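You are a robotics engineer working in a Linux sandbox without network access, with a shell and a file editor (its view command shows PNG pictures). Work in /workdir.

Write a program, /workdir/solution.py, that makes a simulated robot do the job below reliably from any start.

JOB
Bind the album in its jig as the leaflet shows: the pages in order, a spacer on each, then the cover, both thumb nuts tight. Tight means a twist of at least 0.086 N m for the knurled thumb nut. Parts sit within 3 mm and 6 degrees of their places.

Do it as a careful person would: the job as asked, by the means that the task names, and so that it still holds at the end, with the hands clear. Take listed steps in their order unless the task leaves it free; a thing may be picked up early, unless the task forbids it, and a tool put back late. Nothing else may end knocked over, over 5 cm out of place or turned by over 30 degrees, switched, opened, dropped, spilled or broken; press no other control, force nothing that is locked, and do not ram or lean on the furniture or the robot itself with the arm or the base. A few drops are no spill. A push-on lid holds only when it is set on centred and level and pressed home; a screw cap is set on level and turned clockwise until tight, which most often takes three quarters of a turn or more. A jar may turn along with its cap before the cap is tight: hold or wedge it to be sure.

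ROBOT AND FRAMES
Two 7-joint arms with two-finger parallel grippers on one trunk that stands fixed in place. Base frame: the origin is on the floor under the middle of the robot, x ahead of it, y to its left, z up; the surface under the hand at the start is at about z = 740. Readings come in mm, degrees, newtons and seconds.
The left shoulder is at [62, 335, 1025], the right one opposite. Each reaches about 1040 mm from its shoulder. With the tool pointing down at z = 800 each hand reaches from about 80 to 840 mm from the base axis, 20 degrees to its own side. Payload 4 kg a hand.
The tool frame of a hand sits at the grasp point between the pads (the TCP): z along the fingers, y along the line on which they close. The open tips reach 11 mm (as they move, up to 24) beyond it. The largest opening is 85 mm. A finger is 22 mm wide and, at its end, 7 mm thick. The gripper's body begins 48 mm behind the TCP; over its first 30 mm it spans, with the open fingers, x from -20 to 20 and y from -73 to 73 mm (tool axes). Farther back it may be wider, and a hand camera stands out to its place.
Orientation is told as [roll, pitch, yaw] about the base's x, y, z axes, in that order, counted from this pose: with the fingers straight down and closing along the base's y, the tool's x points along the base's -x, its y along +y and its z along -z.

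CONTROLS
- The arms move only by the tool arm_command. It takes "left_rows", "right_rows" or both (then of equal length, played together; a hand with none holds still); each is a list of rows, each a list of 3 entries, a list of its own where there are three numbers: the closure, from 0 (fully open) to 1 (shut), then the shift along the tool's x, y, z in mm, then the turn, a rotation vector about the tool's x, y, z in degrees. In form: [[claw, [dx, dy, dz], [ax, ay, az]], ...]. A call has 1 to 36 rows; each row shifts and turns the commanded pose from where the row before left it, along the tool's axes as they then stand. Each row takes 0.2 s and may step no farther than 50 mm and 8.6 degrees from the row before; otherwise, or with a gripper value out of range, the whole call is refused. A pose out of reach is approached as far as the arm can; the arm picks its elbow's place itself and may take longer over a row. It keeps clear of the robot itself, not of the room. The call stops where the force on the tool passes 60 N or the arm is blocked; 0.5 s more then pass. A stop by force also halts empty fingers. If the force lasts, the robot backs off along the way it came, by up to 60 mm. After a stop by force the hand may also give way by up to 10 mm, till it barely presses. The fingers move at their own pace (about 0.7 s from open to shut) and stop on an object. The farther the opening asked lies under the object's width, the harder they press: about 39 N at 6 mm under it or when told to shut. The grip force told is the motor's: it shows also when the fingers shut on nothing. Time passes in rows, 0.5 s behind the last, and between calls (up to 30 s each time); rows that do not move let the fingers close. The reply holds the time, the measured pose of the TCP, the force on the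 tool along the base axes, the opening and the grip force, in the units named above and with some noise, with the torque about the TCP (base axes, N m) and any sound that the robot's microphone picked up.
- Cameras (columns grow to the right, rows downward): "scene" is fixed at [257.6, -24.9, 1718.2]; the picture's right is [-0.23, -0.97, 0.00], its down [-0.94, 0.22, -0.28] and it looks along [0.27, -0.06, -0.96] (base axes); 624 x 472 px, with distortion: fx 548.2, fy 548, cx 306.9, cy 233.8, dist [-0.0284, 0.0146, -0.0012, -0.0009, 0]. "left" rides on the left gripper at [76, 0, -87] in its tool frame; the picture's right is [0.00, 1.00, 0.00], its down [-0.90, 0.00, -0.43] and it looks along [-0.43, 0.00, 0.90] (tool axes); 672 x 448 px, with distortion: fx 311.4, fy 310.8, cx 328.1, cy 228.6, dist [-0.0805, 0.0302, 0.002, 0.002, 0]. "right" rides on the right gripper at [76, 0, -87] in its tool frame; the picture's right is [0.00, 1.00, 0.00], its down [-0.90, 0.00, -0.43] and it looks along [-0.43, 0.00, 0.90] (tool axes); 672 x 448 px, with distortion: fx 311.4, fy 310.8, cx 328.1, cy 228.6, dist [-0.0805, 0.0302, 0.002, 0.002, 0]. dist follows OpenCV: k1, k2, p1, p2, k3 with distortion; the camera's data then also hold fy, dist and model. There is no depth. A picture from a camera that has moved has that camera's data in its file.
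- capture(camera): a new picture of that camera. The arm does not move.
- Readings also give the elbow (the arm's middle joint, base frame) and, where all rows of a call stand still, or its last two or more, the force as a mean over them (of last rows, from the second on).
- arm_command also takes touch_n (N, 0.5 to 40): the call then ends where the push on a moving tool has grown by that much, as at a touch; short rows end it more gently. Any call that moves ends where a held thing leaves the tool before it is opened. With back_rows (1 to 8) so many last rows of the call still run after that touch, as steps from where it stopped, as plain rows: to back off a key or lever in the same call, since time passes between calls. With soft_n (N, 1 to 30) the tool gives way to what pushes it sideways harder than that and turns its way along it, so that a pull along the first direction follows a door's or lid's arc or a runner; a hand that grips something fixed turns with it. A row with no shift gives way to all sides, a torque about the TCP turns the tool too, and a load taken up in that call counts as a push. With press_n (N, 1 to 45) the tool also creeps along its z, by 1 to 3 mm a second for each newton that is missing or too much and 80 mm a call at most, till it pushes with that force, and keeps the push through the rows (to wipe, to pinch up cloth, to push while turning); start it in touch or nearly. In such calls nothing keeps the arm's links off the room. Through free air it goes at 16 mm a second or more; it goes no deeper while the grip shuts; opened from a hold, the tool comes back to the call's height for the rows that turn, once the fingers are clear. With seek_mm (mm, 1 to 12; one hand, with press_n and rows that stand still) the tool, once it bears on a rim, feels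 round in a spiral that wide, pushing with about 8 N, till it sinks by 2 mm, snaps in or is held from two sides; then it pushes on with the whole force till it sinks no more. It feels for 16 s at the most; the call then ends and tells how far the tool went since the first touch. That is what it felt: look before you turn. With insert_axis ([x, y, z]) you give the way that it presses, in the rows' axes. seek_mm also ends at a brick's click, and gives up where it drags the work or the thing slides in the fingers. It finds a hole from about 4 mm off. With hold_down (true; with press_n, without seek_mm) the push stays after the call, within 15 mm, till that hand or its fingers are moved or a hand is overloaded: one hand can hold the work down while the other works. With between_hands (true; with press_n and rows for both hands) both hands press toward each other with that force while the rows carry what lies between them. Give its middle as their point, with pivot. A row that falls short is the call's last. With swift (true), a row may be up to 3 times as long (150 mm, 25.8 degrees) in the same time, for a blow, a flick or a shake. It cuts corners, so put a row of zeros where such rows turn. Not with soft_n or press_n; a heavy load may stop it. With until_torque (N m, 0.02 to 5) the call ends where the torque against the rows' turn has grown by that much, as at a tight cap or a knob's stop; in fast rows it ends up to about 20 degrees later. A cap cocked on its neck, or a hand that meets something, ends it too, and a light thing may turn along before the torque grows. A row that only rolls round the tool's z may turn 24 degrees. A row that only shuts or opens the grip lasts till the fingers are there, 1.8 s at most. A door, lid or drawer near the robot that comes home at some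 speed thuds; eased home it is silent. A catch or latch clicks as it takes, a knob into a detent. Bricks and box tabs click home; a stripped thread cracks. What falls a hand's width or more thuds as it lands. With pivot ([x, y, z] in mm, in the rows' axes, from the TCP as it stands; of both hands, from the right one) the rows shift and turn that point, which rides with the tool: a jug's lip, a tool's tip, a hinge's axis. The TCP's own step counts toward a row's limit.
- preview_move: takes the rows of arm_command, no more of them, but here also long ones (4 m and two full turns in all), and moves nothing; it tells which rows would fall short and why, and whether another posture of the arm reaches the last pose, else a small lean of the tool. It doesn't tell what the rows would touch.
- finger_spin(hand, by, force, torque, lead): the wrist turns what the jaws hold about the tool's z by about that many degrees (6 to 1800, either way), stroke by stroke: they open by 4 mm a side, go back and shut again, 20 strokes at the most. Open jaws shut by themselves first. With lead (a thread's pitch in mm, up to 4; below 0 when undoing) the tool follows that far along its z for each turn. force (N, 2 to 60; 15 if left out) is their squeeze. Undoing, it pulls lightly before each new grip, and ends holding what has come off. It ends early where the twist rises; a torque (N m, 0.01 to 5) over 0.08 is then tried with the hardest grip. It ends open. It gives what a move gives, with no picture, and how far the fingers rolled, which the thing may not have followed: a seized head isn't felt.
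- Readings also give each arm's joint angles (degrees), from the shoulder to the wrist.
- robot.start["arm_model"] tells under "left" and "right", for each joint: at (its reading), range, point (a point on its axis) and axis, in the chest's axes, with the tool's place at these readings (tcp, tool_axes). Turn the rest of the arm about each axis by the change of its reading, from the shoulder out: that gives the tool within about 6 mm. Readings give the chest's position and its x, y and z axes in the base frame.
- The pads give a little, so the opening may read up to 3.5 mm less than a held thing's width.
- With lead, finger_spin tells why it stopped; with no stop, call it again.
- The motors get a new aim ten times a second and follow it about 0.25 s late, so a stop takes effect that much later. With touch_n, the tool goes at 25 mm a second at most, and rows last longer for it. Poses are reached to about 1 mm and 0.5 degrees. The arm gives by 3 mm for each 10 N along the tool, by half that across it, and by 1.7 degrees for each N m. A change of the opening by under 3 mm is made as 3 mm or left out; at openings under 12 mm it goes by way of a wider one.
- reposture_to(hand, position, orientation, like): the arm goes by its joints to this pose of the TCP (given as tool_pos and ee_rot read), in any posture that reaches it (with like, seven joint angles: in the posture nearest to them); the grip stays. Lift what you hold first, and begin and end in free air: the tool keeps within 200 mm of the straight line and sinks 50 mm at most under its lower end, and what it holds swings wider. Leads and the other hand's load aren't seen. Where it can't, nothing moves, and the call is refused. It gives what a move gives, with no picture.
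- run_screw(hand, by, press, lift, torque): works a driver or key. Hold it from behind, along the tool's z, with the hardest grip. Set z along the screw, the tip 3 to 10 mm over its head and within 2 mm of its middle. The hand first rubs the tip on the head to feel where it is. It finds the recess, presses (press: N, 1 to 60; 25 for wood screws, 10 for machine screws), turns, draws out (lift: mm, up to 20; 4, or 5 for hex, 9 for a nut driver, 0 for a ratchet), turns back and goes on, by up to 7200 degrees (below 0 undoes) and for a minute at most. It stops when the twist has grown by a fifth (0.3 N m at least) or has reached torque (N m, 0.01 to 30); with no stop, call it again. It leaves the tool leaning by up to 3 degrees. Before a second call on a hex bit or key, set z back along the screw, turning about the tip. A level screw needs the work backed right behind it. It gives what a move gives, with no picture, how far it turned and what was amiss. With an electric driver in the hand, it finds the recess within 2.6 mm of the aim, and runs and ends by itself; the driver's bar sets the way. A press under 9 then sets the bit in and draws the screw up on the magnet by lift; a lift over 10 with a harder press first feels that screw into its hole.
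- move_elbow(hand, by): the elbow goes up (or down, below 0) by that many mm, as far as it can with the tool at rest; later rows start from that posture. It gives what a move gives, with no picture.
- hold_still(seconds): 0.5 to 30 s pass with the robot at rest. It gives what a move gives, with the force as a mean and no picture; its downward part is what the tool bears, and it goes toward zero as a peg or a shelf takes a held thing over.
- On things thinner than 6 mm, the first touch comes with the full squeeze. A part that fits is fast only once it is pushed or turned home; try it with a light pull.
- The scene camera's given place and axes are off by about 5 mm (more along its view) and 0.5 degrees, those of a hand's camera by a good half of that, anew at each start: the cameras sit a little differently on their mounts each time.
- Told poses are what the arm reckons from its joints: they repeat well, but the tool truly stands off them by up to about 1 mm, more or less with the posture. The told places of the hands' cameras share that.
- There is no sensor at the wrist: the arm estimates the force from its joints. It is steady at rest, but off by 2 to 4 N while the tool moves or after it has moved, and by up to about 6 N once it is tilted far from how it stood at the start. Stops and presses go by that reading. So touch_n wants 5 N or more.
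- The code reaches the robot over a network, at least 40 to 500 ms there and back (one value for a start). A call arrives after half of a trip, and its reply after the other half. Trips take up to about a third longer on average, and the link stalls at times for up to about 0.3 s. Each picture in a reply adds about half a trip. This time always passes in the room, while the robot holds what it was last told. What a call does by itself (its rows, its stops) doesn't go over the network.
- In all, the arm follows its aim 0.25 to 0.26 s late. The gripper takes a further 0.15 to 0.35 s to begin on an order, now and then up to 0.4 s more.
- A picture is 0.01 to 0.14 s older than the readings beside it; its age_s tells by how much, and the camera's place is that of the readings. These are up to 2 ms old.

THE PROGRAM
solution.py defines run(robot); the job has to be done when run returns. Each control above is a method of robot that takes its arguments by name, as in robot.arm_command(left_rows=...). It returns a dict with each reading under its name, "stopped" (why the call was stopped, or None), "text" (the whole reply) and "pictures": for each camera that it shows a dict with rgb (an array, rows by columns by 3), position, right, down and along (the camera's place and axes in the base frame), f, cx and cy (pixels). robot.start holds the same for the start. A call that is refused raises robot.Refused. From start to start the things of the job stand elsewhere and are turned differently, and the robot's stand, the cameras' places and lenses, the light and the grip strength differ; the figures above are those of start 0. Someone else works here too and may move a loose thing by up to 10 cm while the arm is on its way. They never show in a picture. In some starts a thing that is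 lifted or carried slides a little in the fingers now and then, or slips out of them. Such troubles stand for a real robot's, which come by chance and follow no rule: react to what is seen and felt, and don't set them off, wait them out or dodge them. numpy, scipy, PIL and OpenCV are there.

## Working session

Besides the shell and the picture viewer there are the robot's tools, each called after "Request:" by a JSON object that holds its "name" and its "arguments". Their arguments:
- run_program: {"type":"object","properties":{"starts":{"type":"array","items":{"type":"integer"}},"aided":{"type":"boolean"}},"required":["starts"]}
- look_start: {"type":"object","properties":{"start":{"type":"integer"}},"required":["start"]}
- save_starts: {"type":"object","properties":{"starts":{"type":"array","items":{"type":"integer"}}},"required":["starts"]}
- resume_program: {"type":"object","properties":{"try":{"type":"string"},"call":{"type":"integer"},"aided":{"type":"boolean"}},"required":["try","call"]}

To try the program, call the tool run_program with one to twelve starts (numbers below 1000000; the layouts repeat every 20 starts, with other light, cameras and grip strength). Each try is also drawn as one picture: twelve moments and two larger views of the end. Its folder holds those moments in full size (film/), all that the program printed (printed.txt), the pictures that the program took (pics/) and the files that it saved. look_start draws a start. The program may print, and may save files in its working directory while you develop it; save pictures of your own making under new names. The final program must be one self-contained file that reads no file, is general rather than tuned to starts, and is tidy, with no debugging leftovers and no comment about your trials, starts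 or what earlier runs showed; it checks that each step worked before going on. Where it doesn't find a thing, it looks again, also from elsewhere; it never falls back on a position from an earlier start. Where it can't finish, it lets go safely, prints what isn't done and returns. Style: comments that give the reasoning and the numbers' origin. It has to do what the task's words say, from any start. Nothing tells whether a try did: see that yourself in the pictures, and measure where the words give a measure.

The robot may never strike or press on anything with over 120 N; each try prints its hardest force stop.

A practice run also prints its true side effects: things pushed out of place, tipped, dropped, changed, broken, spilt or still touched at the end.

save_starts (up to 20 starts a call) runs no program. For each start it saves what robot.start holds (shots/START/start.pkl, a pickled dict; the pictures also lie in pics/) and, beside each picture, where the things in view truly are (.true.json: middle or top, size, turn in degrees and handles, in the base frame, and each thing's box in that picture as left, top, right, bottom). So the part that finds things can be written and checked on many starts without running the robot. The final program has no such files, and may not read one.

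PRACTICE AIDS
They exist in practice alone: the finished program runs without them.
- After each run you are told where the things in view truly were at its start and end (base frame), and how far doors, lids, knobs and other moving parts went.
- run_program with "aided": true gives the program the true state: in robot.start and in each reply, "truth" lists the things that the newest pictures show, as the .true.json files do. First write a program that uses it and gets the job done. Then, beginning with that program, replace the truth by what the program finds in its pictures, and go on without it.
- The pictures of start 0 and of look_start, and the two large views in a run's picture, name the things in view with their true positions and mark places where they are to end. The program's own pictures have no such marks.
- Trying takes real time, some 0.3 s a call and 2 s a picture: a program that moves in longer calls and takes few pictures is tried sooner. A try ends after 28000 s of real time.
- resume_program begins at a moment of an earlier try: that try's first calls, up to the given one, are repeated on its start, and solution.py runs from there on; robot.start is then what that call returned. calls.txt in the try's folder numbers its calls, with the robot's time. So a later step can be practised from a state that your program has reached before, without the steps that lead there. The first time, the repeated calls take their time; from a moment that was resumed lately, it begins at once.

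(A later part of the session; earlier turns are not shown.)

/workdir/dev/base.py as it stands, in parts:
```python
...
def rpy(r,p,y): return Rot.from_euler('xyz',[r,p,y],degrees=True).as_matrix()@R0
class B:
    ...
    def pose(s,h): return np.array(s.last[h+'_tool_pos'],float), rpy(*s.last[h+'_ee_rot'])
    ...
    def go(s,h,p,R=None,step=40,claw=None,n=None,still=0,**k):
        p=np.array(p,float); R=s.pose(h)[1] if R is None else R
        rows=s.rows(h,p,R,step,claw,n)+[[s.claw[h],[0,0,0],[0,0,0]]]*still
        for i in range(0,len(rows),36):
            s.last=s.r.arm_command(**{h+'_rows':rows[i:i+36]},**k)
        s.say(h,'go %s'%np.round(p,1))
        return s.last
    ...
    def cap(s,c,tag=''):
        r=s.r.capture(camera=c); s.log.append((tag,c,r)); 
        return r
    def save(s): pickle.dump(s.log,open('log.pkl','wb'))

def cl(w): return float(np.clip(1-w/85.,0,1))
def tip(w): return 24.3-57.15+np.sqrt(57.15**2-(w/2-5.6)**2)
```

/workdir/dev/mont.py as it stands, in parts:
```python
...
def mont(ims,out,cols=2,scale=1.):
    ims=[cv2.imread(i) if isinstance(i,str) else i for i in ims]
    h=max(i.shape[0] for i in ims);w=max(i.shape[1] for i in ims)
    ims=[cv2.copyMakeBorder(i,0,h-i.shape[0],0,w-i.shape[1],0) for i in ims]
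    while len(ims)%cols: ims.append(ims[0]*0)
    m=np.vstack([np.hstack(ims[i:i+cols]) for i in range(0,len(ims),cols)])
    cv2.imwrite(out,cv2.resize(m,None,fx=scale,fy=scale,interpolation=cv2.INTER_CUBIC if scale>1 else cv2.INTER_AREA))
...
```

```bash
cd /workdir; ls; ls dev runs; cat dev/base.py; cat dev/cam.py; cat dev/mont.py
```

```text
dev
pics
runs
shots
solution.py
start0
dev:
base.py
cam.py
e1.py
e2.py
e3.py
e4.py
e5.py
e6.py
e7.py
mont.py

runs:
002_start9
003_start0
004_start0
005_start0
006_start20
007_start20
008_start20
009_start20
010_start20
011_start0
011_start1
011_start2
011_start3
011_start4
011_start5
011_start6
011_start7
import numpy as np, cv2, pickle, time
from scipy.spatial.transform import Rotation as Rot
R0=np.diag([-1.,1,-1])
def rpy(r,p,y): return Rot.from_euler('xyz',[r,p,y],degrees=True).as_matrix()@R0
class B:
    def __init__(s,robot):
        s.r=robot; s.last=robot.start; s.claw={'left':0.,'right':0.}; s.log=[]
    def pose(s,h): return np.array(s.last[h+'_tool_pos'],float), rpy(*s.last[h+'_ee_rot'])
    def rows(s,h,p,R,step=40,claw=None,n=None):
        p0,Ra=s.pose(h)
        if claw is not None: s.claw[h]=claw
        rv=Rot.from_matrix(Ra.T@R).as_rotvec()
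        n=n or int(max(1,np.ceil(np.linalg.norm(p-p0)/step),np.ceil(np.degrees(np.linalg.norm(rv))/8)))
        out=[];Rc=Ra
        for i in range(n):
            out.append([s.claw[h],(Rc.T@(p-p0)/n).tolist(),np.degrees(rv/n).tolist()])
            Rc=Rc@Rot.from_rotvec(rv/n).as_matrix()
        return out
    def go(s,h,p,R=None,step=40,claw=None,n=None,still=0,**k):
        p=np.array(p,float); R=s.pose(h)[1] if R is None else R
        rows=s.rows(h,p,R,step,claw,n)+[[s.claw[h],[0,0,0],[0,0,0]]]*still
        for i in range(0,len(rows),36):
            s.last=s.r.arm_command(**{h+'_rows':rows[i:i+36]},**k)
        s.say(h,'go %s'%np.round(p,1))
        return s.last
    def say(s,h,t):
        L=s.last
        print(t,L['t'],L[h+'_tool_pos'],L[h+'_ee_rot'],'F',L[h+'_ft_force'],'w',L[h+'_width'],L[h+'_grip_force'],'q',[round(x) for x in L[h+'_joint angles']],(L['stopped'] or '')[:70])
    def cap(s,c,tag=''):
        r=s.r.capture(camera=c); s.log.append((tag,c,r)); 
        return r
    def save(s): pickle.dump(s.log,open('log.pkl','wb'))

def cl(w): return float(np.clip(1-w/85.,0,1))
def tip(w): return 24.3-57.15+np.sqrt(57.15**2-(w/2-5.6)**2)
import numpy as np, cv2, pickle
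from scipy.spatial.transform import Rotation as Rot
class Cam:
    def __init__(s,pic,corr=np.zeros(6)):
        s.rgb=pic['rgb']; s.p0=np.array(pic['position'],float)
        A=np.array([pic['right'],pic['down'],pic['along']],float).T
        u,_,vt=np.linalg.svd(A); s.R0=u@vt
        s.f=np.array([pic['f'],pic.get('fy',pic['f'])]); s.c=np.array([pic['cx'],pic['cy']]); s.k=np.array(pic.get('dist',np.zeros(5)),float)
        s.set(corr)
    def set(s,c):
        s.p=s.p0+s.R0@c[:3]; s.R=s.R0@Rot.from_rotvec(np.radians(c[3:6])).as_matrix(); return s
    def proj(s,P):
        q=(np.asarray(P,float)-s.p)@s.R; z=np.maximum(q[...,2],1e-3); x=q[...,0]/z;y=q[...,1]/z
        r2=np.minimum(x*x+y*y,4);k1,k2,p1,p2,k3=s.k; g=1+r2*(k1+r2*(k2+r2*k3))
        return np.stack([x*g+2*p1*x*y+p2*(r2+2*x*x),y*g+p1*(r2+2*y*y)+2*p2*x*y],-1)*s.f+s.c
    def ray(s,uv):
        K=np.array([[s.f[0],0,s.c[0]],[0,s.f[1],s.c[1]],[0,0,1]])
        n=cv2.undistortPointsIter(np.array(uv,float).reshape(-1,1,2),K,s.k,None,None,(3,30,1e-9)).reshape(-1,2)
        return np.c_[n,np.ones(len(n))]@s.R.T
    def at(s,uv,z):
        d=s.ray(uv); return s.p+d*((z-s.p[2])/d[:,2])[:,None]
    def ortho(s,x0,x1,y0,y1,z,res):
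        X,Y=np.meshgrid(np.arange(x0,x1,res),np.arange(y0,y1,res),indexing='ij')
        uv=s.proj(np.stack([X,Y,X*0+z],-1)).astype(np.float32)
        return cv2.remap(s.rgb,uv[...,0],uv[...,1],cv2.INTER_CUBIC)
import cv2,numpy as np,sys
def mont(ims,out,cols=2,scale=1.):
    ims=[cv2.imread(i) if isinstance(i,str) else i for i in ims]
    h=max(i.shape[0] for i in ims);w=max(i.shape[1] for i in ims)
    ims=[cv2.copyMakeBorder(i,0,h-i.shape[0],0,w-i.shape[1],0) for i in ims]
    while len(ims)%cols: ims.append(ims[0]*0)
    m=np.vstack([np.hstack(ims[i:i+cols]) for i in range(0,len(ims),cols)])
    cv2.imwrite(out,cv2.resize(m,None,fx=scale,fy=scale,interpolation=cv2.INTER_CUBIC if scale>1 else cv2.INTER_AREA))
if __name__=='__main__': mont(sys.argv[4:],sys.argv[1],int(sys.argv[2]),float(sys.argv[3]))
```

```bash
cd /workdir; cat dev/e3.py | head -120; echo ------; cat dev/e7.py; cat shots/0/pics/*scene.true.json | head -c 3500
```

```text
def run(robot):
    b=B(robot)
    b.go('left',[400,400,1050]); b.go('right',[400,-330,1050])
    for h,p in(('left',[400,400,1050]),('right',[400,-330,1050])):
        b.last=robot.reposture_to(hand=h,position=p,orientation=[0,0,180],like=[0,20,0,90,0,70,0]); b.say(h,'repo')
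    h='right'
    b.go(h,[520,-130,1050]); b.cap(h,'survey')
    for yaw,p in((180,[520,-80,830]),(90,[520,-80,830]),(180,[520,-80,880]),(270,[520,-80,830]),(180,[500,-60,815])):
        b.go(h,p,rpy(0,0,yaw)); b.cap(h,'cal')
    for i in range(4): b.go(h,[500,-60,815],rpy(0,0,180))
    def place(h,y,yaw,vc,w,k):
        a=np.radians(yaw); p=np.array([520-vc*np.sin(a),y+vc*np.cos(a)]); yaw+=180
        b.go(h,[*p,830],rpy(0,0,yaw),claw=cl(w+16))
        b.go(h,[*p,757+tip(w)],rpy(0,0,yaw),step=15)
        b.go(h,[*p,757+tip(w)],rpy(0,0,yaw),claw=cl(w-6),still=3)
        b.go(h,[*p,757+tip(w)+36],rpy(0,0,yaw),step=15)
        b.go(h,[520,-61+vc,757+tip(w)+33],rpy(0,0,180),step=30)
        b.go(h,[520,-61+vc,757+tip(w)+33],rpy(0,0,180),step=30)
        b.cap(h,'over%d'%k)
        r=b.go(h,[520,-61+vc,757+tip(w)+1.5+2.5*k],rpy(0,0,180),step=2,touch_n=6)
        b.go(h,b.pose(h)[0],claw=cl(w+8),still=3)
        b.go(h,[520,-61+vc,830],step=15)
        r=b.cap(h,'after%d'%k)
        print([(t['name'][:6],t['centre'],t['tilt'],t['foot_top_z']) for t in r['truth'] if abs(t['centre'][1]+75)<30 and 'board' not in t['name']])
    place(h,-279,2,-19,54,0)
    place(h,-378,0,0,16,1)
    b.go('left',[300,500,1050])
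    place(h,214,-2,-23,62,2)
    place(h,117,0,0,16,3)
    place(h,67,1,-19,54,4)
    b.go(h,[400,-400,950])
    b.go('left',[450,270,900])
    place('left',270,0,0,16,5)
    b.go('left',[400,450,950])
    place(h,-186,-1,-19,54,6)
    b.go(h,[434,-274,830],claw=cl(34)); b.cap(h,'nut')
    b.go(h,[434,-274,750+tip(18)],step=15)
    b.go(h,[434,-274,750+tip(18)],claw=cl(12),still=3); b.cap(h,'nutgrip')
    b.go(h,[434,-274,795+tip(18)],step=15)
    b.go(h,[484,-61,792+tip(18)],rpy(0,0,180));b.go(h,[484,-61,792+tip(18)],rpy(0,0,180)); b.cap(h,'nutover')
    b.save()
------
def run(robot):
    b=B(robot); b.say=lambda *a:None
    b.go('left',[400,400,1050]); b.go('right',[400,-330,1050])
    h='right'
    b.last=robot.reposture_to(hand=h,position=[400,-330,1050],orientation=[0,0,180],like=[0,20,0,90,0,70,0])
    b.go(h,[500,-300,1050])
    T=b.cap(h)['truth']
    for cyc in range(12):
        name,w,off=[('pink',54,4),('spacer',16,0)][cyc%2]
        c=[t for t in T if t['name'].startswith(name)]
        if not c: continue
        t=min(c,key=lambda t:t['centre'][1]); yaw=(t['yaw']+180)%180-90; a=np.radians(yaw)
        p=np.array(t['centre'][:2])+off*np.array([-np.sin(a),np.cos(a)]); zb=t['foot_top_z'][0]
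        if t['tilt'] not in(0,180): print('tilted',t); continue
        z=max(zb-5,748.5)+tip(w); R=rpy(0,0,180+yaw)
        b.go(h,[*p,830],R,claw=cl(w+16)); b.go(h,[*p,z],R,step=15); b.go(h,[*p,z],R,claw=cl(w-8),still=2)
        g=b.last[h+'_grip_force']
        out=[]
        for q in([0,0,30],[-130,0,30],[-130,120,30],[0,0,30]):
            r=b.go(h,np.r_[p,z]+q,R,step=30)
            if r['stopped']: out.append(r['stopped'][:14]+r['stopped'][28:52]+str(r[h+'_width']))
            if r[h+'_grip_force']<5: break
        T=b.cap(h)['truth']; P=b.pose(h)[0]
        t2=min([t for t in T if t['name'].startswith(name)],key=lambda t:np.linalg.norm(t['centre']-P))
        print(name,zb,g,r[h+'_grip_force'],out,'moved',np.round(np.array(t2['centre'])-P-(np.array(t['centre'])-np.r_[p,z]),1),t2['tilt'],t2['yaw']-t['yaw'],t2['centre'][2])
        if r[h+'_grip_force']>5: b.go(h,[*p,z+.5],R,step=10); b.go(h,b.pose(h)[0],claw=cl(w+12),still=2)
        b.go(h,b.pose(h)[0]+[0,0,50]); b.go(h,[500,-300,1000],rpy(0,0,180)); T=b.cap(h)['truth']
{"time_s": 0.0, "things": [{"name": "pink album page", "centre": [520.0, -302.0, 760.0], "size": [62.0, 116.0, 5.0], "yaw": -88.0, "tilt": 0, "foot_top_z": [758.0, 763.0], "box": [392, 181, 438, 245]}, {"name": "spacer strip", "centre": [520.0, 117.0, 759.0], "size": [16.0, 112.0, 3.0], "yaw": -90.0, "tilt": 0, "foot_top_z": [758.0, 761.0], "box": [188, 232, 205, 292]}, {"name": "green album page", "centre": [520.0, 191.0, 760.0], "size": [62.0, 116.0, 5.0], "yaw": -92.0, "tilt": 0, "foot_top_z": [758.0, 763.0], "box": [139, 280, 169, 304]}, {"name": "spacer strip", "centre": [520.0, 270.0, 759.0], "size": [16.0, 112.0, 3.0], "yaw": -90.0, "tilt": 0, "foot_top_z": [758.0, 761.0], "box": [108, 290, 120, 311]}, {"name": "yellow album page", "centre":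 [520.0, 44.0, 760.0], "size": [62.0, 116.0, 5.0], "yaw": -89.0, "tilt": 0, "foot_top_z": [758.0, 763.0], "box": [216, 220, 256, 286]}, {"name": "spacer strip", "centre": [520.0, -378.0, 759.0], "size": [16.0, 112.0, 3.0], "yaw": -90.0, "tilt": 0, "foot_top_z": [758.0, 761.0], "box": [443, 175, 469, 232]}, {"name": "front cover", "centre": [520.0, -205.0, 759.0], "size": [54.0, 116.0, 3.0], "yaw": -91.0, "tilt": 0, "foot_top_z": [758.0, 761.0], "box": [346, 191, 389, 255]}, {"name": "knurled thumb nut", "centre": [380.0, 63.0, 754.0], "size": [18.0, 18.0, 12.0], "yaw": 29.0, "tilt": 0, "foot_top_z": [748.0, 760.0], "box": [234, 325, 245, 336]}, {"name": "knurled thumb nut", "centre": [434.0, -274.0, 754.0], "size": [18.0, 18.0, 12.0], "yaw": 7.0, "tilt": 0, "foot_top_z": [748.0, 760.0], "box": [410, 254, 420, 264]}, {"name": "back cover", "centre": [520.0, -80.0, 771.0], "size": [54.0, 116.0, 29.0], "yaw": -90.0, "tilt": 0, "foot_top_z": [757.0, 786.0], "box": [280, 206, 323, 270]}, {"name": "album project board", "centre": [480.0, -80.0, 750.0], "size": [800.0, 330.0, 20.0], "yaw": -90.0, "tilt": 0, "foot_top_z": [740.0, 760.0], "box": [79, 136, 535, 400]}]}
```

```bash
cd /workdir; ls runs/005_start0 runs/005_start0/pics | head -60; python3 -c "
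import pickle,cv2,sys
sys.path.insert(0,'dev')
from mont import mont
L=pickle.load(open('runs/006_start20/log.pkl','rb'))
print([(t,c) for t,c,r in L])
ims=[r['pictures'][c]['rgb'][...,::-1].copy() for t,c,r in L]
mont(ims[:9],'/tmp/m.png',3,0.8)
"
```

```text
runs/005_start0:
calls.txt
film
film.png
log.pkl
pics
printed.txt
solution.py

runs/005_start0/pics:
000_left.json
000_left.png
000_right.json
000_right.png
000_scene.json
000_scene.png
008_right.json
008_right.png
010_right.json
010_right.png
013_right.json
013_right.png
015_right.json
015_right.png
018_right.json
018_right.png
020_right.json
020_right.png
034_right.json
034_right.png
039_right.json
039_right.png
048_right.json
048_right.png
053_right.json
053_right.png
063_right.json
063_right.png
068_right.json
068_right.png
076_right.json
076_right.png
081_right.json
081_right.png
089_right.json
089_right.png
094_right.json
094_right.png
105_left.json
105_left.png
110_left.json
110_left.png
119_right.json
119_right.png
124_right.json
124_right.png
126_right.json
126_right.png
129_right.json
129_right.png
[('survey', 'right'), ('cal', 'right'), ('cal', 'right'), ('cal', 'right'), ('cal', 'right'), ('cal', 'right'), ('grip0', 'right'), ('over0', 'right'), ('after0', 'right'), ('grip1', 'right'), ('over1', 'right'), ('after1', 'right'), ('pre2', 'right'), ('grip2', 'right'), ('over2', 'right'), ('after2', 'right'), ('grip3', 'right'), ('over3', 'right'), ('after3', 'right'), ('grip4', 'right'), ('over4', 'right'), ('after4', 'right'), ('grip5', 'left'), ('over5', 'left'), ('after5', 'left'), ('grip6', 'right'), ('over6', 'right'), ('after6', 'right'), ('nut', 'right'), ('nutgrip', 'right'), ('nutover', 'right')]
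```

View /tmp/m.png

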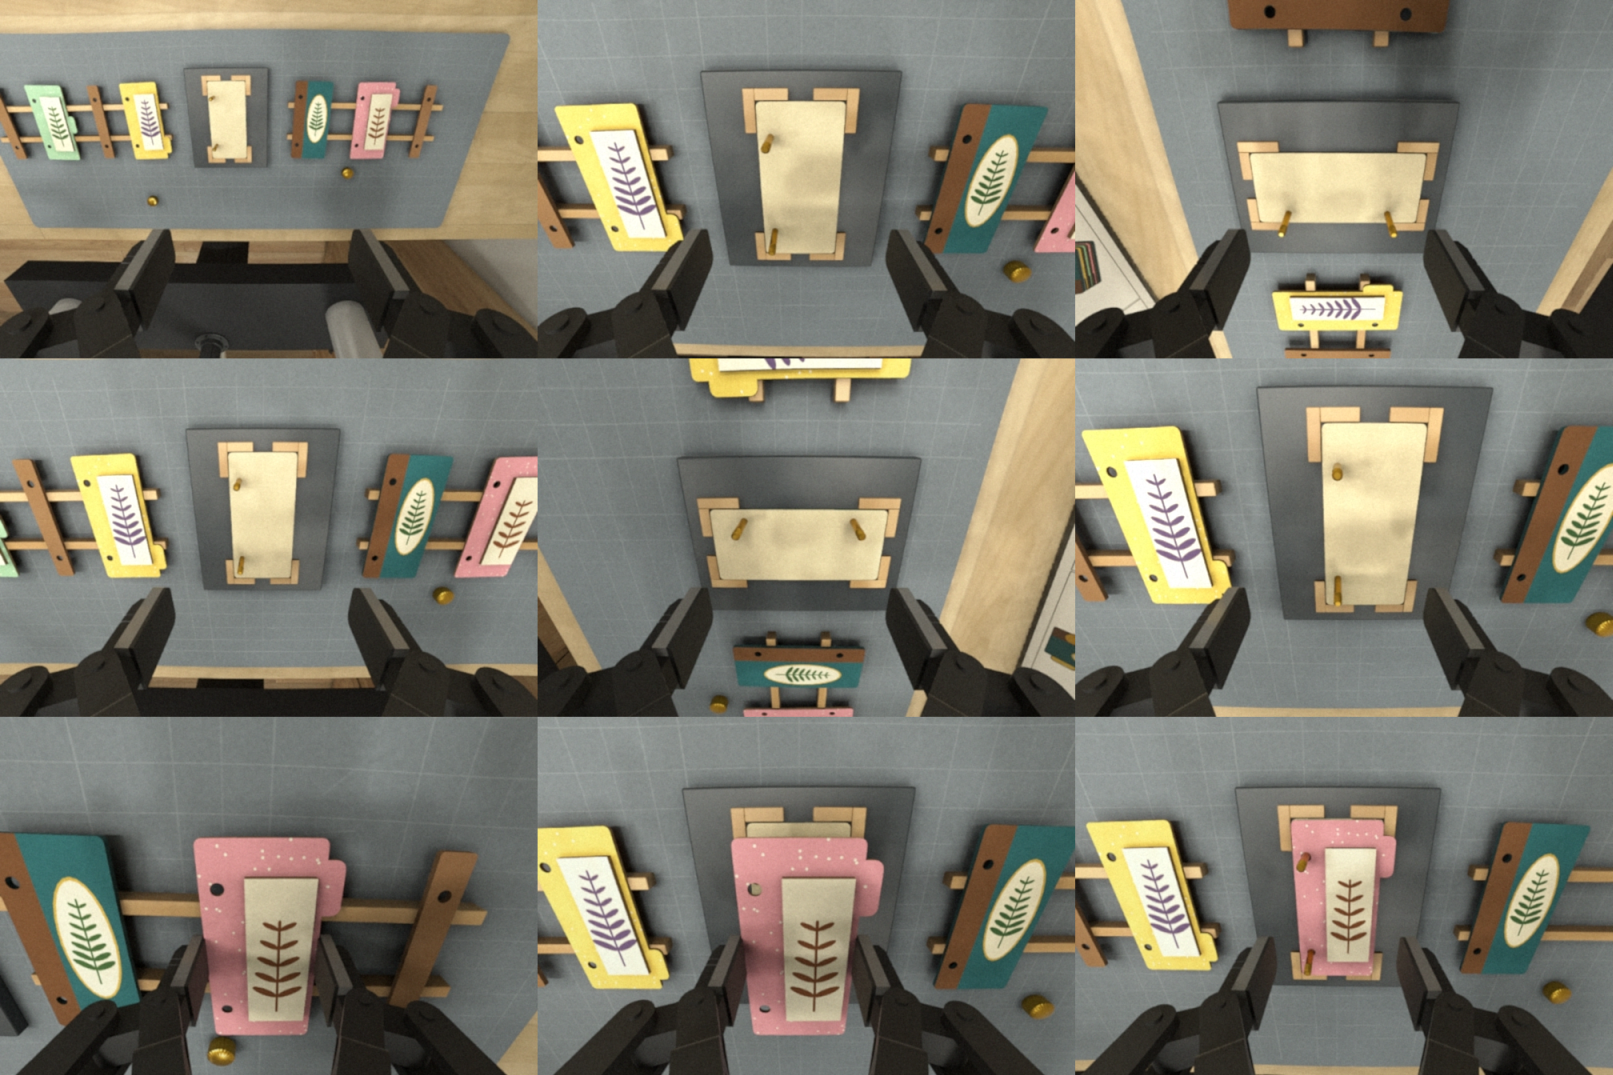

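```bash
cd /workdir; python3 -c "
import pickle,cv2,sys
sys.path.insert(0,'dev')
from mont import mont
ims=[]
for s in range(20):
    S=pickle.load(open('shots/%d/start.pkl'%s,'rb'))
    ims.append(S['pictures']['right']['rgb'][...,::-1].copy())
mont(ims,'/tmp/m.png',5,0.55)
print(S['pictures']['right'].keys())
"; ls pics | head -30
```

```text
dict_keys(['position', 'right', 'down', 'along', 'f', 'cx', 'cy', 'fy', 'dist', 'model', 'age_s', 'rgb'])
```

View /tmp/m.png

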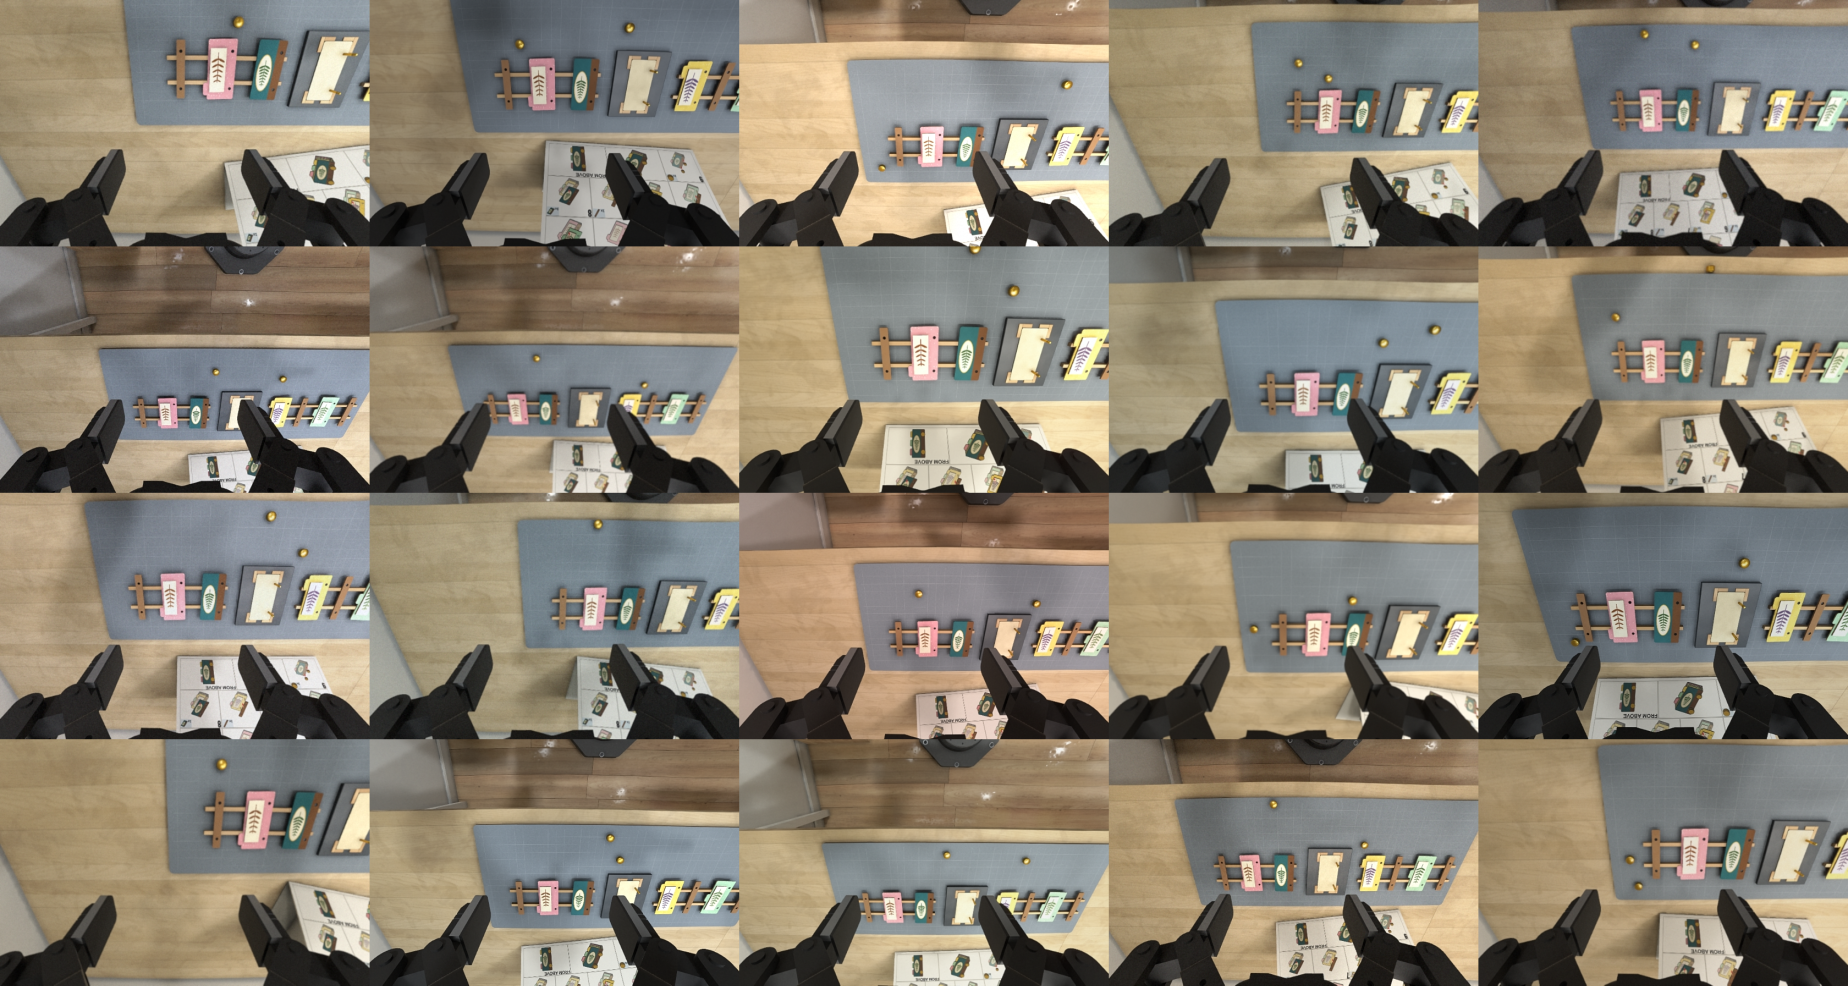

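View /workdir/start0/pics/000_scene.png

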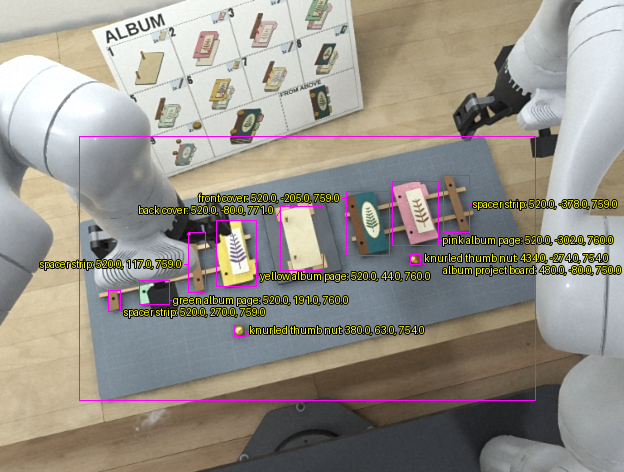

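```bash
cd /workdir; cat > dev/e8.py <<'E'
def run(robot):
    b=B(robot); b.say=lambda *a:None
    b.go('left',[400,400,1050]); b.go('right',[400,-330,1050])
    h='right'
    b.last=robot.reposture_to(hand=h,position=[400,-330,1050],orientation=[0,0,180],like=[0,20,0,90,0,70,0])
    b.go(h,[500,-300,1050])
    def find(name,near=None):
        T=b.cap(h)['truth']
        c=[t for t in T if t['name'].startswith(name)]
        return min(c,key=lambda t:t['centre'][1] if near is None else np.hypot(*(np.array(t['centre'][:2])-near)))
    for name,w,off in [('pink',54,4),('spacer',16,0)]:
        b.go(h,[500,-300,1000],rpy(0,0,180))
        t=find(name); yaw=(t['yaw']+180)%180-90; a=np.radians(yaw)
        p=np.array(t['centre'][:2])+off*np.array([-np.sin(a),np.cos(a)]); R=rpy(0,0,180+yaw); z=754+tip(w)
        b.go(h,[*p,830],R,claw=cl(w+16)); b.go(h,[*p,z],R,step=15); b.go(h,[*p,z],R,claw=cl(w-8),still=2)
        b.go(h,[*p,z+15],R); p=p-[140,0]; b.go(h,[*p,z+15],R); b.go(h,[*p,750+tip(w)],R,step=10); b.go(h,b.pose(h)[0],claw=cl(w+10),still=2)
        for mode in ('t0','t-1','t-2.5','press8','t+0.7'):
            b.go(h,[*p,830],R,claw=cl(w+8)); t=find(name,p); yaw=(t['yaw']+180)%180-90; a=np.radians(yaw)
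            p=np.array(t['centre'][:2])+off*np.array([-np.sin(a),np.cos(a)]); R=rpy(0,0,180+yaw)
            b.go(h,[*p,754+tip(w+8)],R,step=15)
            r=b.go(h,[*p,744+tip(w+8)],R,step=1.5,touch_n=5); zc=r[h+'_tool_pos'][2]
            s='%s %s foot %s contact tip z %.1f F %s rot %s'%(name,mode,t['foot_top_z'],zc-tip(r[h+'_width']),r[h+'_ft_force'],r[h+'_ee_rot'])
            if mode[0]=='t':
                dz=float(mode[1:])+tip(w)-tip(w+8)
                b.last=robot.arm_command(right_rows=[[cl(w+8),[0,0,-dz],[0,0,0]]]+[[cl(w-8),[0,0,0],[0,0,0]]]*3)
            else:
                b.last=robot.arm_command(right_rows=[[cl(w+8),[0,0,0],[0,0,0]]]*3+[[cl(w-8),[0,0,0],[0,0,0]]]*6,press_n=8)
            b.claw[h]=cl(w-8); r=b.last
            s+=' | shut z %.1f w %s g %s F %s'%(r[h+'_tool_pos'][2]-tip(w),r[h+'_width'],r[h+'_grip_force'],r[h+'_ft_force'])
            b.cap(h,mode)
            r=b.go(h,[*p,765+tip(w)],R,step=8); t=find(name,p)
            print(s,'| up w',r[h+'_width'],r[h+'_grip_force'],t['foot_top_z'],t['tilt'])
            if r[h+'_grip_force']>5: b.go(h,[*p,749+tip(w)],R,step=8)
            b.go(h,b.pose(h)[0],claw=cl(w+10),still=2)
        b.go(h,[*p,830],R)
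    b.save()
E
cat dev/base.py dev/e8.py > solution.py
```

```text
(no output)
```

Request:
{"name": "run_program", "arguments": {"starts": [20], "aided": true}}

```text
start 20: the program ran to its end; ended at 168 s after 123 calls; force stops 0; side effects: none; picture: runs/012_start20/film.png
truly, at the start (base frame, mm): pink album page middle [520.0, -302.0, 760.0], turned -88.0 degrees; spacer strip middle [520.0, 117.0, 759.0], turned -90.0 degrees; green album page middle [520.0, 191.0, 760.0], turned -92.0 degrees; spacer strip middle [520.0, 270.0, 759.0], turned -90.0 degrees; yellow album page middle [520.0, 44.0, 760.0], turned -89.0 degrees; spacer strip middle [520.0, -378.0, 759.0], turned -90.0 degrees; front cover middle [520.0, -205.0, 759.0], turned -91.0 degrees; knurled thumb nut middle [380.0, 63.0, 754.0], turned 29.0 degrees; knurled thumb nut middle [434.0, -274.0, 754.0], turned 7.0 degrees; back cover middle [520.0, -80.0, 771.0], turned -90.0 degrees; album project board middle [480.0, -80.0, 750.0], turned -90.0 degrees
truly, at the end (base frame, mm): pink album page middle [378.0, -303.0, 757.0], turned -87.0 degrees; spacer strip middle [520.0, 117.0, 759.0], turned -90.0 degrees; green album page middle [520.0, 191.0, 760.0], turned -92.0 degrees; spacer strip middle [520.0, 270.0, 759.0], turned -90.0 degrees; yellow album page middle [520.0, 44.0, 760.0], turned -89.0 degrees; spacer strip middle [379.0, -378.0, 749.0], turned -91.0 degrees; front cover middle [520.0, -205.0, 759.0], turned -91.0 degrees; knurled thumb nut middle [380.0, 63.0, 754.0], turned 29.0 degrees; knurled thumb nut middle [434.0, -273.0, 754.0], turned 6.0 degrees; album project board middle [480.0, -80.0, 750.0], turned -90.0 degrees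; back cover middle [520.0, -80.0, 771.0], turned -90.0 degrees
pink t0 foot [747.0, 767.0] contact tip z 748.3 F [-1.8, 2.2, -0.4] rot [-0.3, -0.1, -178.1] | shut z 748.6 w 53.9 g 34.1 F [-1.0, 2.0, -1.0] | up w 53.9 33.8 [763.0, 782.0] 7
pink t-1 foot [747.0, 767.0] contact tip z 748.0 F [-1.0, 0.4, 1.1] rot [-0.1, -0.1, -178.0] | shut z 748.3 w 53.5 g 33.8 F [-0.7, 0.0, 3.8] | up w 53.5 33.8 [762.0, 782.0] 7
pink t-2.5 foot [747.0, 767.0] contact tip z 748.2 F [1.5, 0.2, -0.2] rot [-0.1, 0.3, -178.0] | shut z 748.3 w 53.5 g 34.1 F [0.9, 0.9, 6.2] | up w 53.5 33.8 [762.0, 781.0] 7
pink press8 foot [747.0, 766.0] contact tip z 748.1 F [-0.8, 1.4, 0.2] rot [0.0, -0.1, -177.1] | shut z 748.1 w 53.9 g 33.1 F [-0.4, 2.2, 6.9] | up w 53.9 32.7 [760.0, 780.0] 7
pink t+0.7 foot [747.0, 766.0] contact tip z 748.0 F [-0.1, 0.2, 0.5] rot [0.2, 0.1, -177.0] | shut z 748.9 w 53.9 g 34.0 F [0.4, 1.0, -1.3] | up w 53.9 33.6 [764.0, 782.0] 6
spacer t0 foot [748.0, 751.0] contact tip z 747.9 F [0.6, 1.4, 0.1] rot [0.1, -0.1, -180.0] | shut z 748.0 w 16.1 g 23.8 F [0.6, 1.5, 0.4] | up w 16.1 23.8 [765.0, 768.0] 0
spacer t-1 foot [748.0, 751.0] contact tip z 747.9 F [0.0, 2.0, 1.6] rot [0.1, 0.0, -179.9] | shut z 748.1 w 16.1 g 23.7 F [-0.7, 2.3, 3.8] | up w 16.1 24.1 [763.0, 767.0] 0
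spacer t-2.5 foot [748.0, 751.0] contact tip z 748.0 F [0.0, 0.0, 0.6] rot [-0.1, 0.0, 178.8] | shut z 748.1 w 16.1 g 24.1 F [-0.7, -1.1, 6.5] | up w 16.1 24.3 [762.0, 766.0] 0
spacer press8 foot [748.0, 751.0] contact tip z 747.9 F [-0.1, 2.1, -0.3] rot [-0.1, 0.1, 179.3] | shut z 747.9 w 16.1 g 22.2 F [-0.9, 0.3, 7.3] | up w 16.1 22.2 [762.0, 765.0] 1
spacer t+0.7 foot [748.0, 751.0] contact tip z 747.8 F [-0.2, 1.6, 0.4] rot [-0.1, -0.1, 179.3] | shut z 750.8 w 8.0 g 0.1 F [-0.8, 2.2, 4.1] | up w 8.4 0.1 [748.0, 751.0] 0
```

```bash
cd /workdir; sed -i "s/for name,w,off in \[('pink',54,4),('spacer',16,0)\]:/for name,w,off,dest in [('pink',54,4,(385,-170)),('front',54,0,(385,-60))]:/; s/p=p-\[140,0\]; b.go(h,\[\*p,z+15\],R);/b.go(h,[*p,z+25],R); p=np.array(dest); b.go(h,[*p,z+25],R);/; s/for mode in ('t0','t-1','t-2.5','press8','t+0.7')/for mode in ('t-2.5','t-1','press8','t0','t-2.5','t-2.5')/" dev/e8.py; cat dev/base.py dev/e8.py > solution.py; grep -n "dest" dev/e8.py
```

```text
11:    for name,w,off,dest in [('pink',54,4,(385,-170)),('front',54,0,(385,-60))]:
16:        b.go(h,[*p,z+15],R); b.go(h,[*p,z+25],R); p=np.array(dest); b.go(h,[*p,z+25],R); b.go(h,[*p,750+tip(w)],R,step=10); b.go(h,b.pose(h)[0],claw=cl(w+10),still=2)
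```

Request:
{"name": "run_program", "arguments": {"starts": [20], "aided": true}}

```text
start 20: the program ran to its end; ended at 195 s after 140 calls; force stops 0; side effects: none; picture: runs/013_start20/film.png
truly, at the start (base frame, mm): pink album page middle [520.0, -302.0, 760.0], turned -88.0 degrees; spacer strip middle [520.0, 117.0, 759.0], turned -90.0 degrees; green album page middle [520.0, 191.0, 760.0], turned -92.0 degrees; spacer strip middle [520.0, 270.0, 759.0], turned -90.0 degrees; yellow album page middle [520.0, 44.0, 760.0], turned -89.0 degrees; spacer strip middle [520.0, -378.0, 759.0], turned -90.0 degrees; front cover middle [520.0, -205.0, 759.0], turned -91.0 degrees; knurled thumb nut middle [380.0, 63.0, 754.0], turned 29.0 degrees; knurled thumb nut middle [434.0, -274.0, 754.0], turned 7.0 degrees; back cover middle [520.0, -80.0, 771.0], turned -90.0 degrees; album project board middle [480.0, -80.0, 750.0], turned -90.0 degrees
truly, at the end (base frame, mm): pink album page middle [385.0, -165.0, 750.0], turned -88.0 degrees; spacer strip middle [520.0, 117.0, 759.0], turned -90.0 degrees; green album page middle [520.0, 191.0, 760.0], turned -92.0 degrees; spacer strip middle [520.0, 270.0, 759.0], turned -90.0 degrees; yellow album page middle [520.0, 44.0, 760.0], turned -89.0 degrees; spacer strip middle [520.0, -378.0, 759.0], turned -90.0 degrees; front cover middle [385.0, -59.0, 749.0], turned -90.0 degrees; knurled thumb nut middle [380.0, 63.0, 754.0], turned 29.0 degrees; knurled thumb nut middle [434.0, -274.0, 754.0], turned 7.0 degrees; album project board middle [480.0, -80.0, 750.0], turned -90.0 degrees; back cover middle [520.0, -80.0, 771.0], turned -90.0 degrees; album leaflet middle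 [822.0, -41.0, 873.0], turned -82.0 degrees
pink t-2.5 foot [748.0, 753.0] contact tip z 747.9 F [-1.1, 2.1, -0.1] rot [0.0, 0.2, -177.8] | shut z 751.4 w 43.8 g 4.7 F [-2.2, 0.1, 13.2] | up w 42.3 0.1 [748.0, 753.0] 0
pink t-1 foot [748.0, 753.0] contact tip z 748.0 F [-0.4, 1.0, 1.3] rot [0.0, -0.1, -177.9] | shut z 751.3 w 46.5 g 1.3 F [-1.5, 0.2, 8.1] | up w 46.5 0.0 [748.0, 753.0] 0
pink press8 foot [748.0, 753.0] contact tip z 748.1 F [-0.1, 1.1, 1.2] rot [0.0, -0.1, -177.7] | shut z 751.4 w 44.1 g 3.7 F [0.7, -0.4, 8.5] | up w 43.0 0.0 [748.0, 753.0] 0
pink t0 foot [748.0, 753.0] contact tip z 748.0 F [-0.8, 1.7, 0.3] rot [-0.1, 0.3, -177.7] | shut z 751.0 w 46.5 g 0.3 F [-0.2, 1.0, 6.1] | up w 45.8 0.1 [748.0, 753.0] 0
pink t-2.5 foot [748.0, 753.0] contact tip z 748.1 F [-0.1, 0.8, 0.4] rot [-0.1, 0.1, -177.8] | shut z 751.4 w 43.8 g 4.4 F [-1.1, -2.9, 12.9] | up w 45.8 0.1 [748.0, 753.0] 0
pink t-2.5 foot [748.0, 753.0] contact tip z 748.2 F [-0.3, 2.3, 1.3] rot [-0.1, 0.2, -177.9] | shut z 751.3 w 44.1 g 6.7 F [-1.9, -0.1, 14.6] | up w 46.5 0.1 [748.0, 753.0] 0
front t-2.5 foot [748.0, 751.0] contact tip z 747.9 F [0.4, 1.2, 1.2] rot [-0.1, 0.0, 179.0] | shut z 747.9 w 53.9 g 34.7 F [-1.9, 0.1, 7.3] | up w 53.9 34.1 [762.0, 765.0] 0
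front t-1 foot [748.0, 751.0] contact tip z 747.9 F [-0.5, 1.2, 3.8] rot [0.0, 0.0, 179.0] | shut z 748.3 w 53.9 g 34.5 F [-0.1, -0.6, 5.5] | up w 53.9 34.1 [763.0, 766.0] 0
front press8 foot [748.0, 751.0] contact tip z 747.9 F [-0.5, 0.8, 2.5] rot [0.0, -0.1, 179.1] | shut z 748.0 w 53.9 g 32.7 F [-1.7, 0.2, 6.2] | up w 53.9 32.5 [762.0, 765.0] 0
front t0 foot [748.0, 751.0] contact tip z 748.0 F [0.2, 2.2, 4.8] rot [0.0, 0.0, 178.6] | shut z 748.1 w 53.9 g 32.6 F [0.6, 1.1, 4.2] | up w 53.9 31.9 [764.0, 767.0] 0
front t-2.5 foot [748.0, 751.0] contact tip z 748.0 F [-0.2, 0.9, 0.4] rot [0.0, 0.3, 179.9] | shut z 748.2 w 53.9 g 34.5 F [-0.7, 1.6, 3.2] | up w 53.9 33.8 [762.0, 765.0] 0
front t-2.5 foot [748.0, 751.0] contact tip z 747.8 F [-0.2, 2.5, 3.1] rot [0.0, 0.0, 180.0] | shut z 748.2 w 53.9 g 33.1 F [-1.4, 1.9, 7.0] | up w 53.9 32.8 [762.0, 765.0] 0
```

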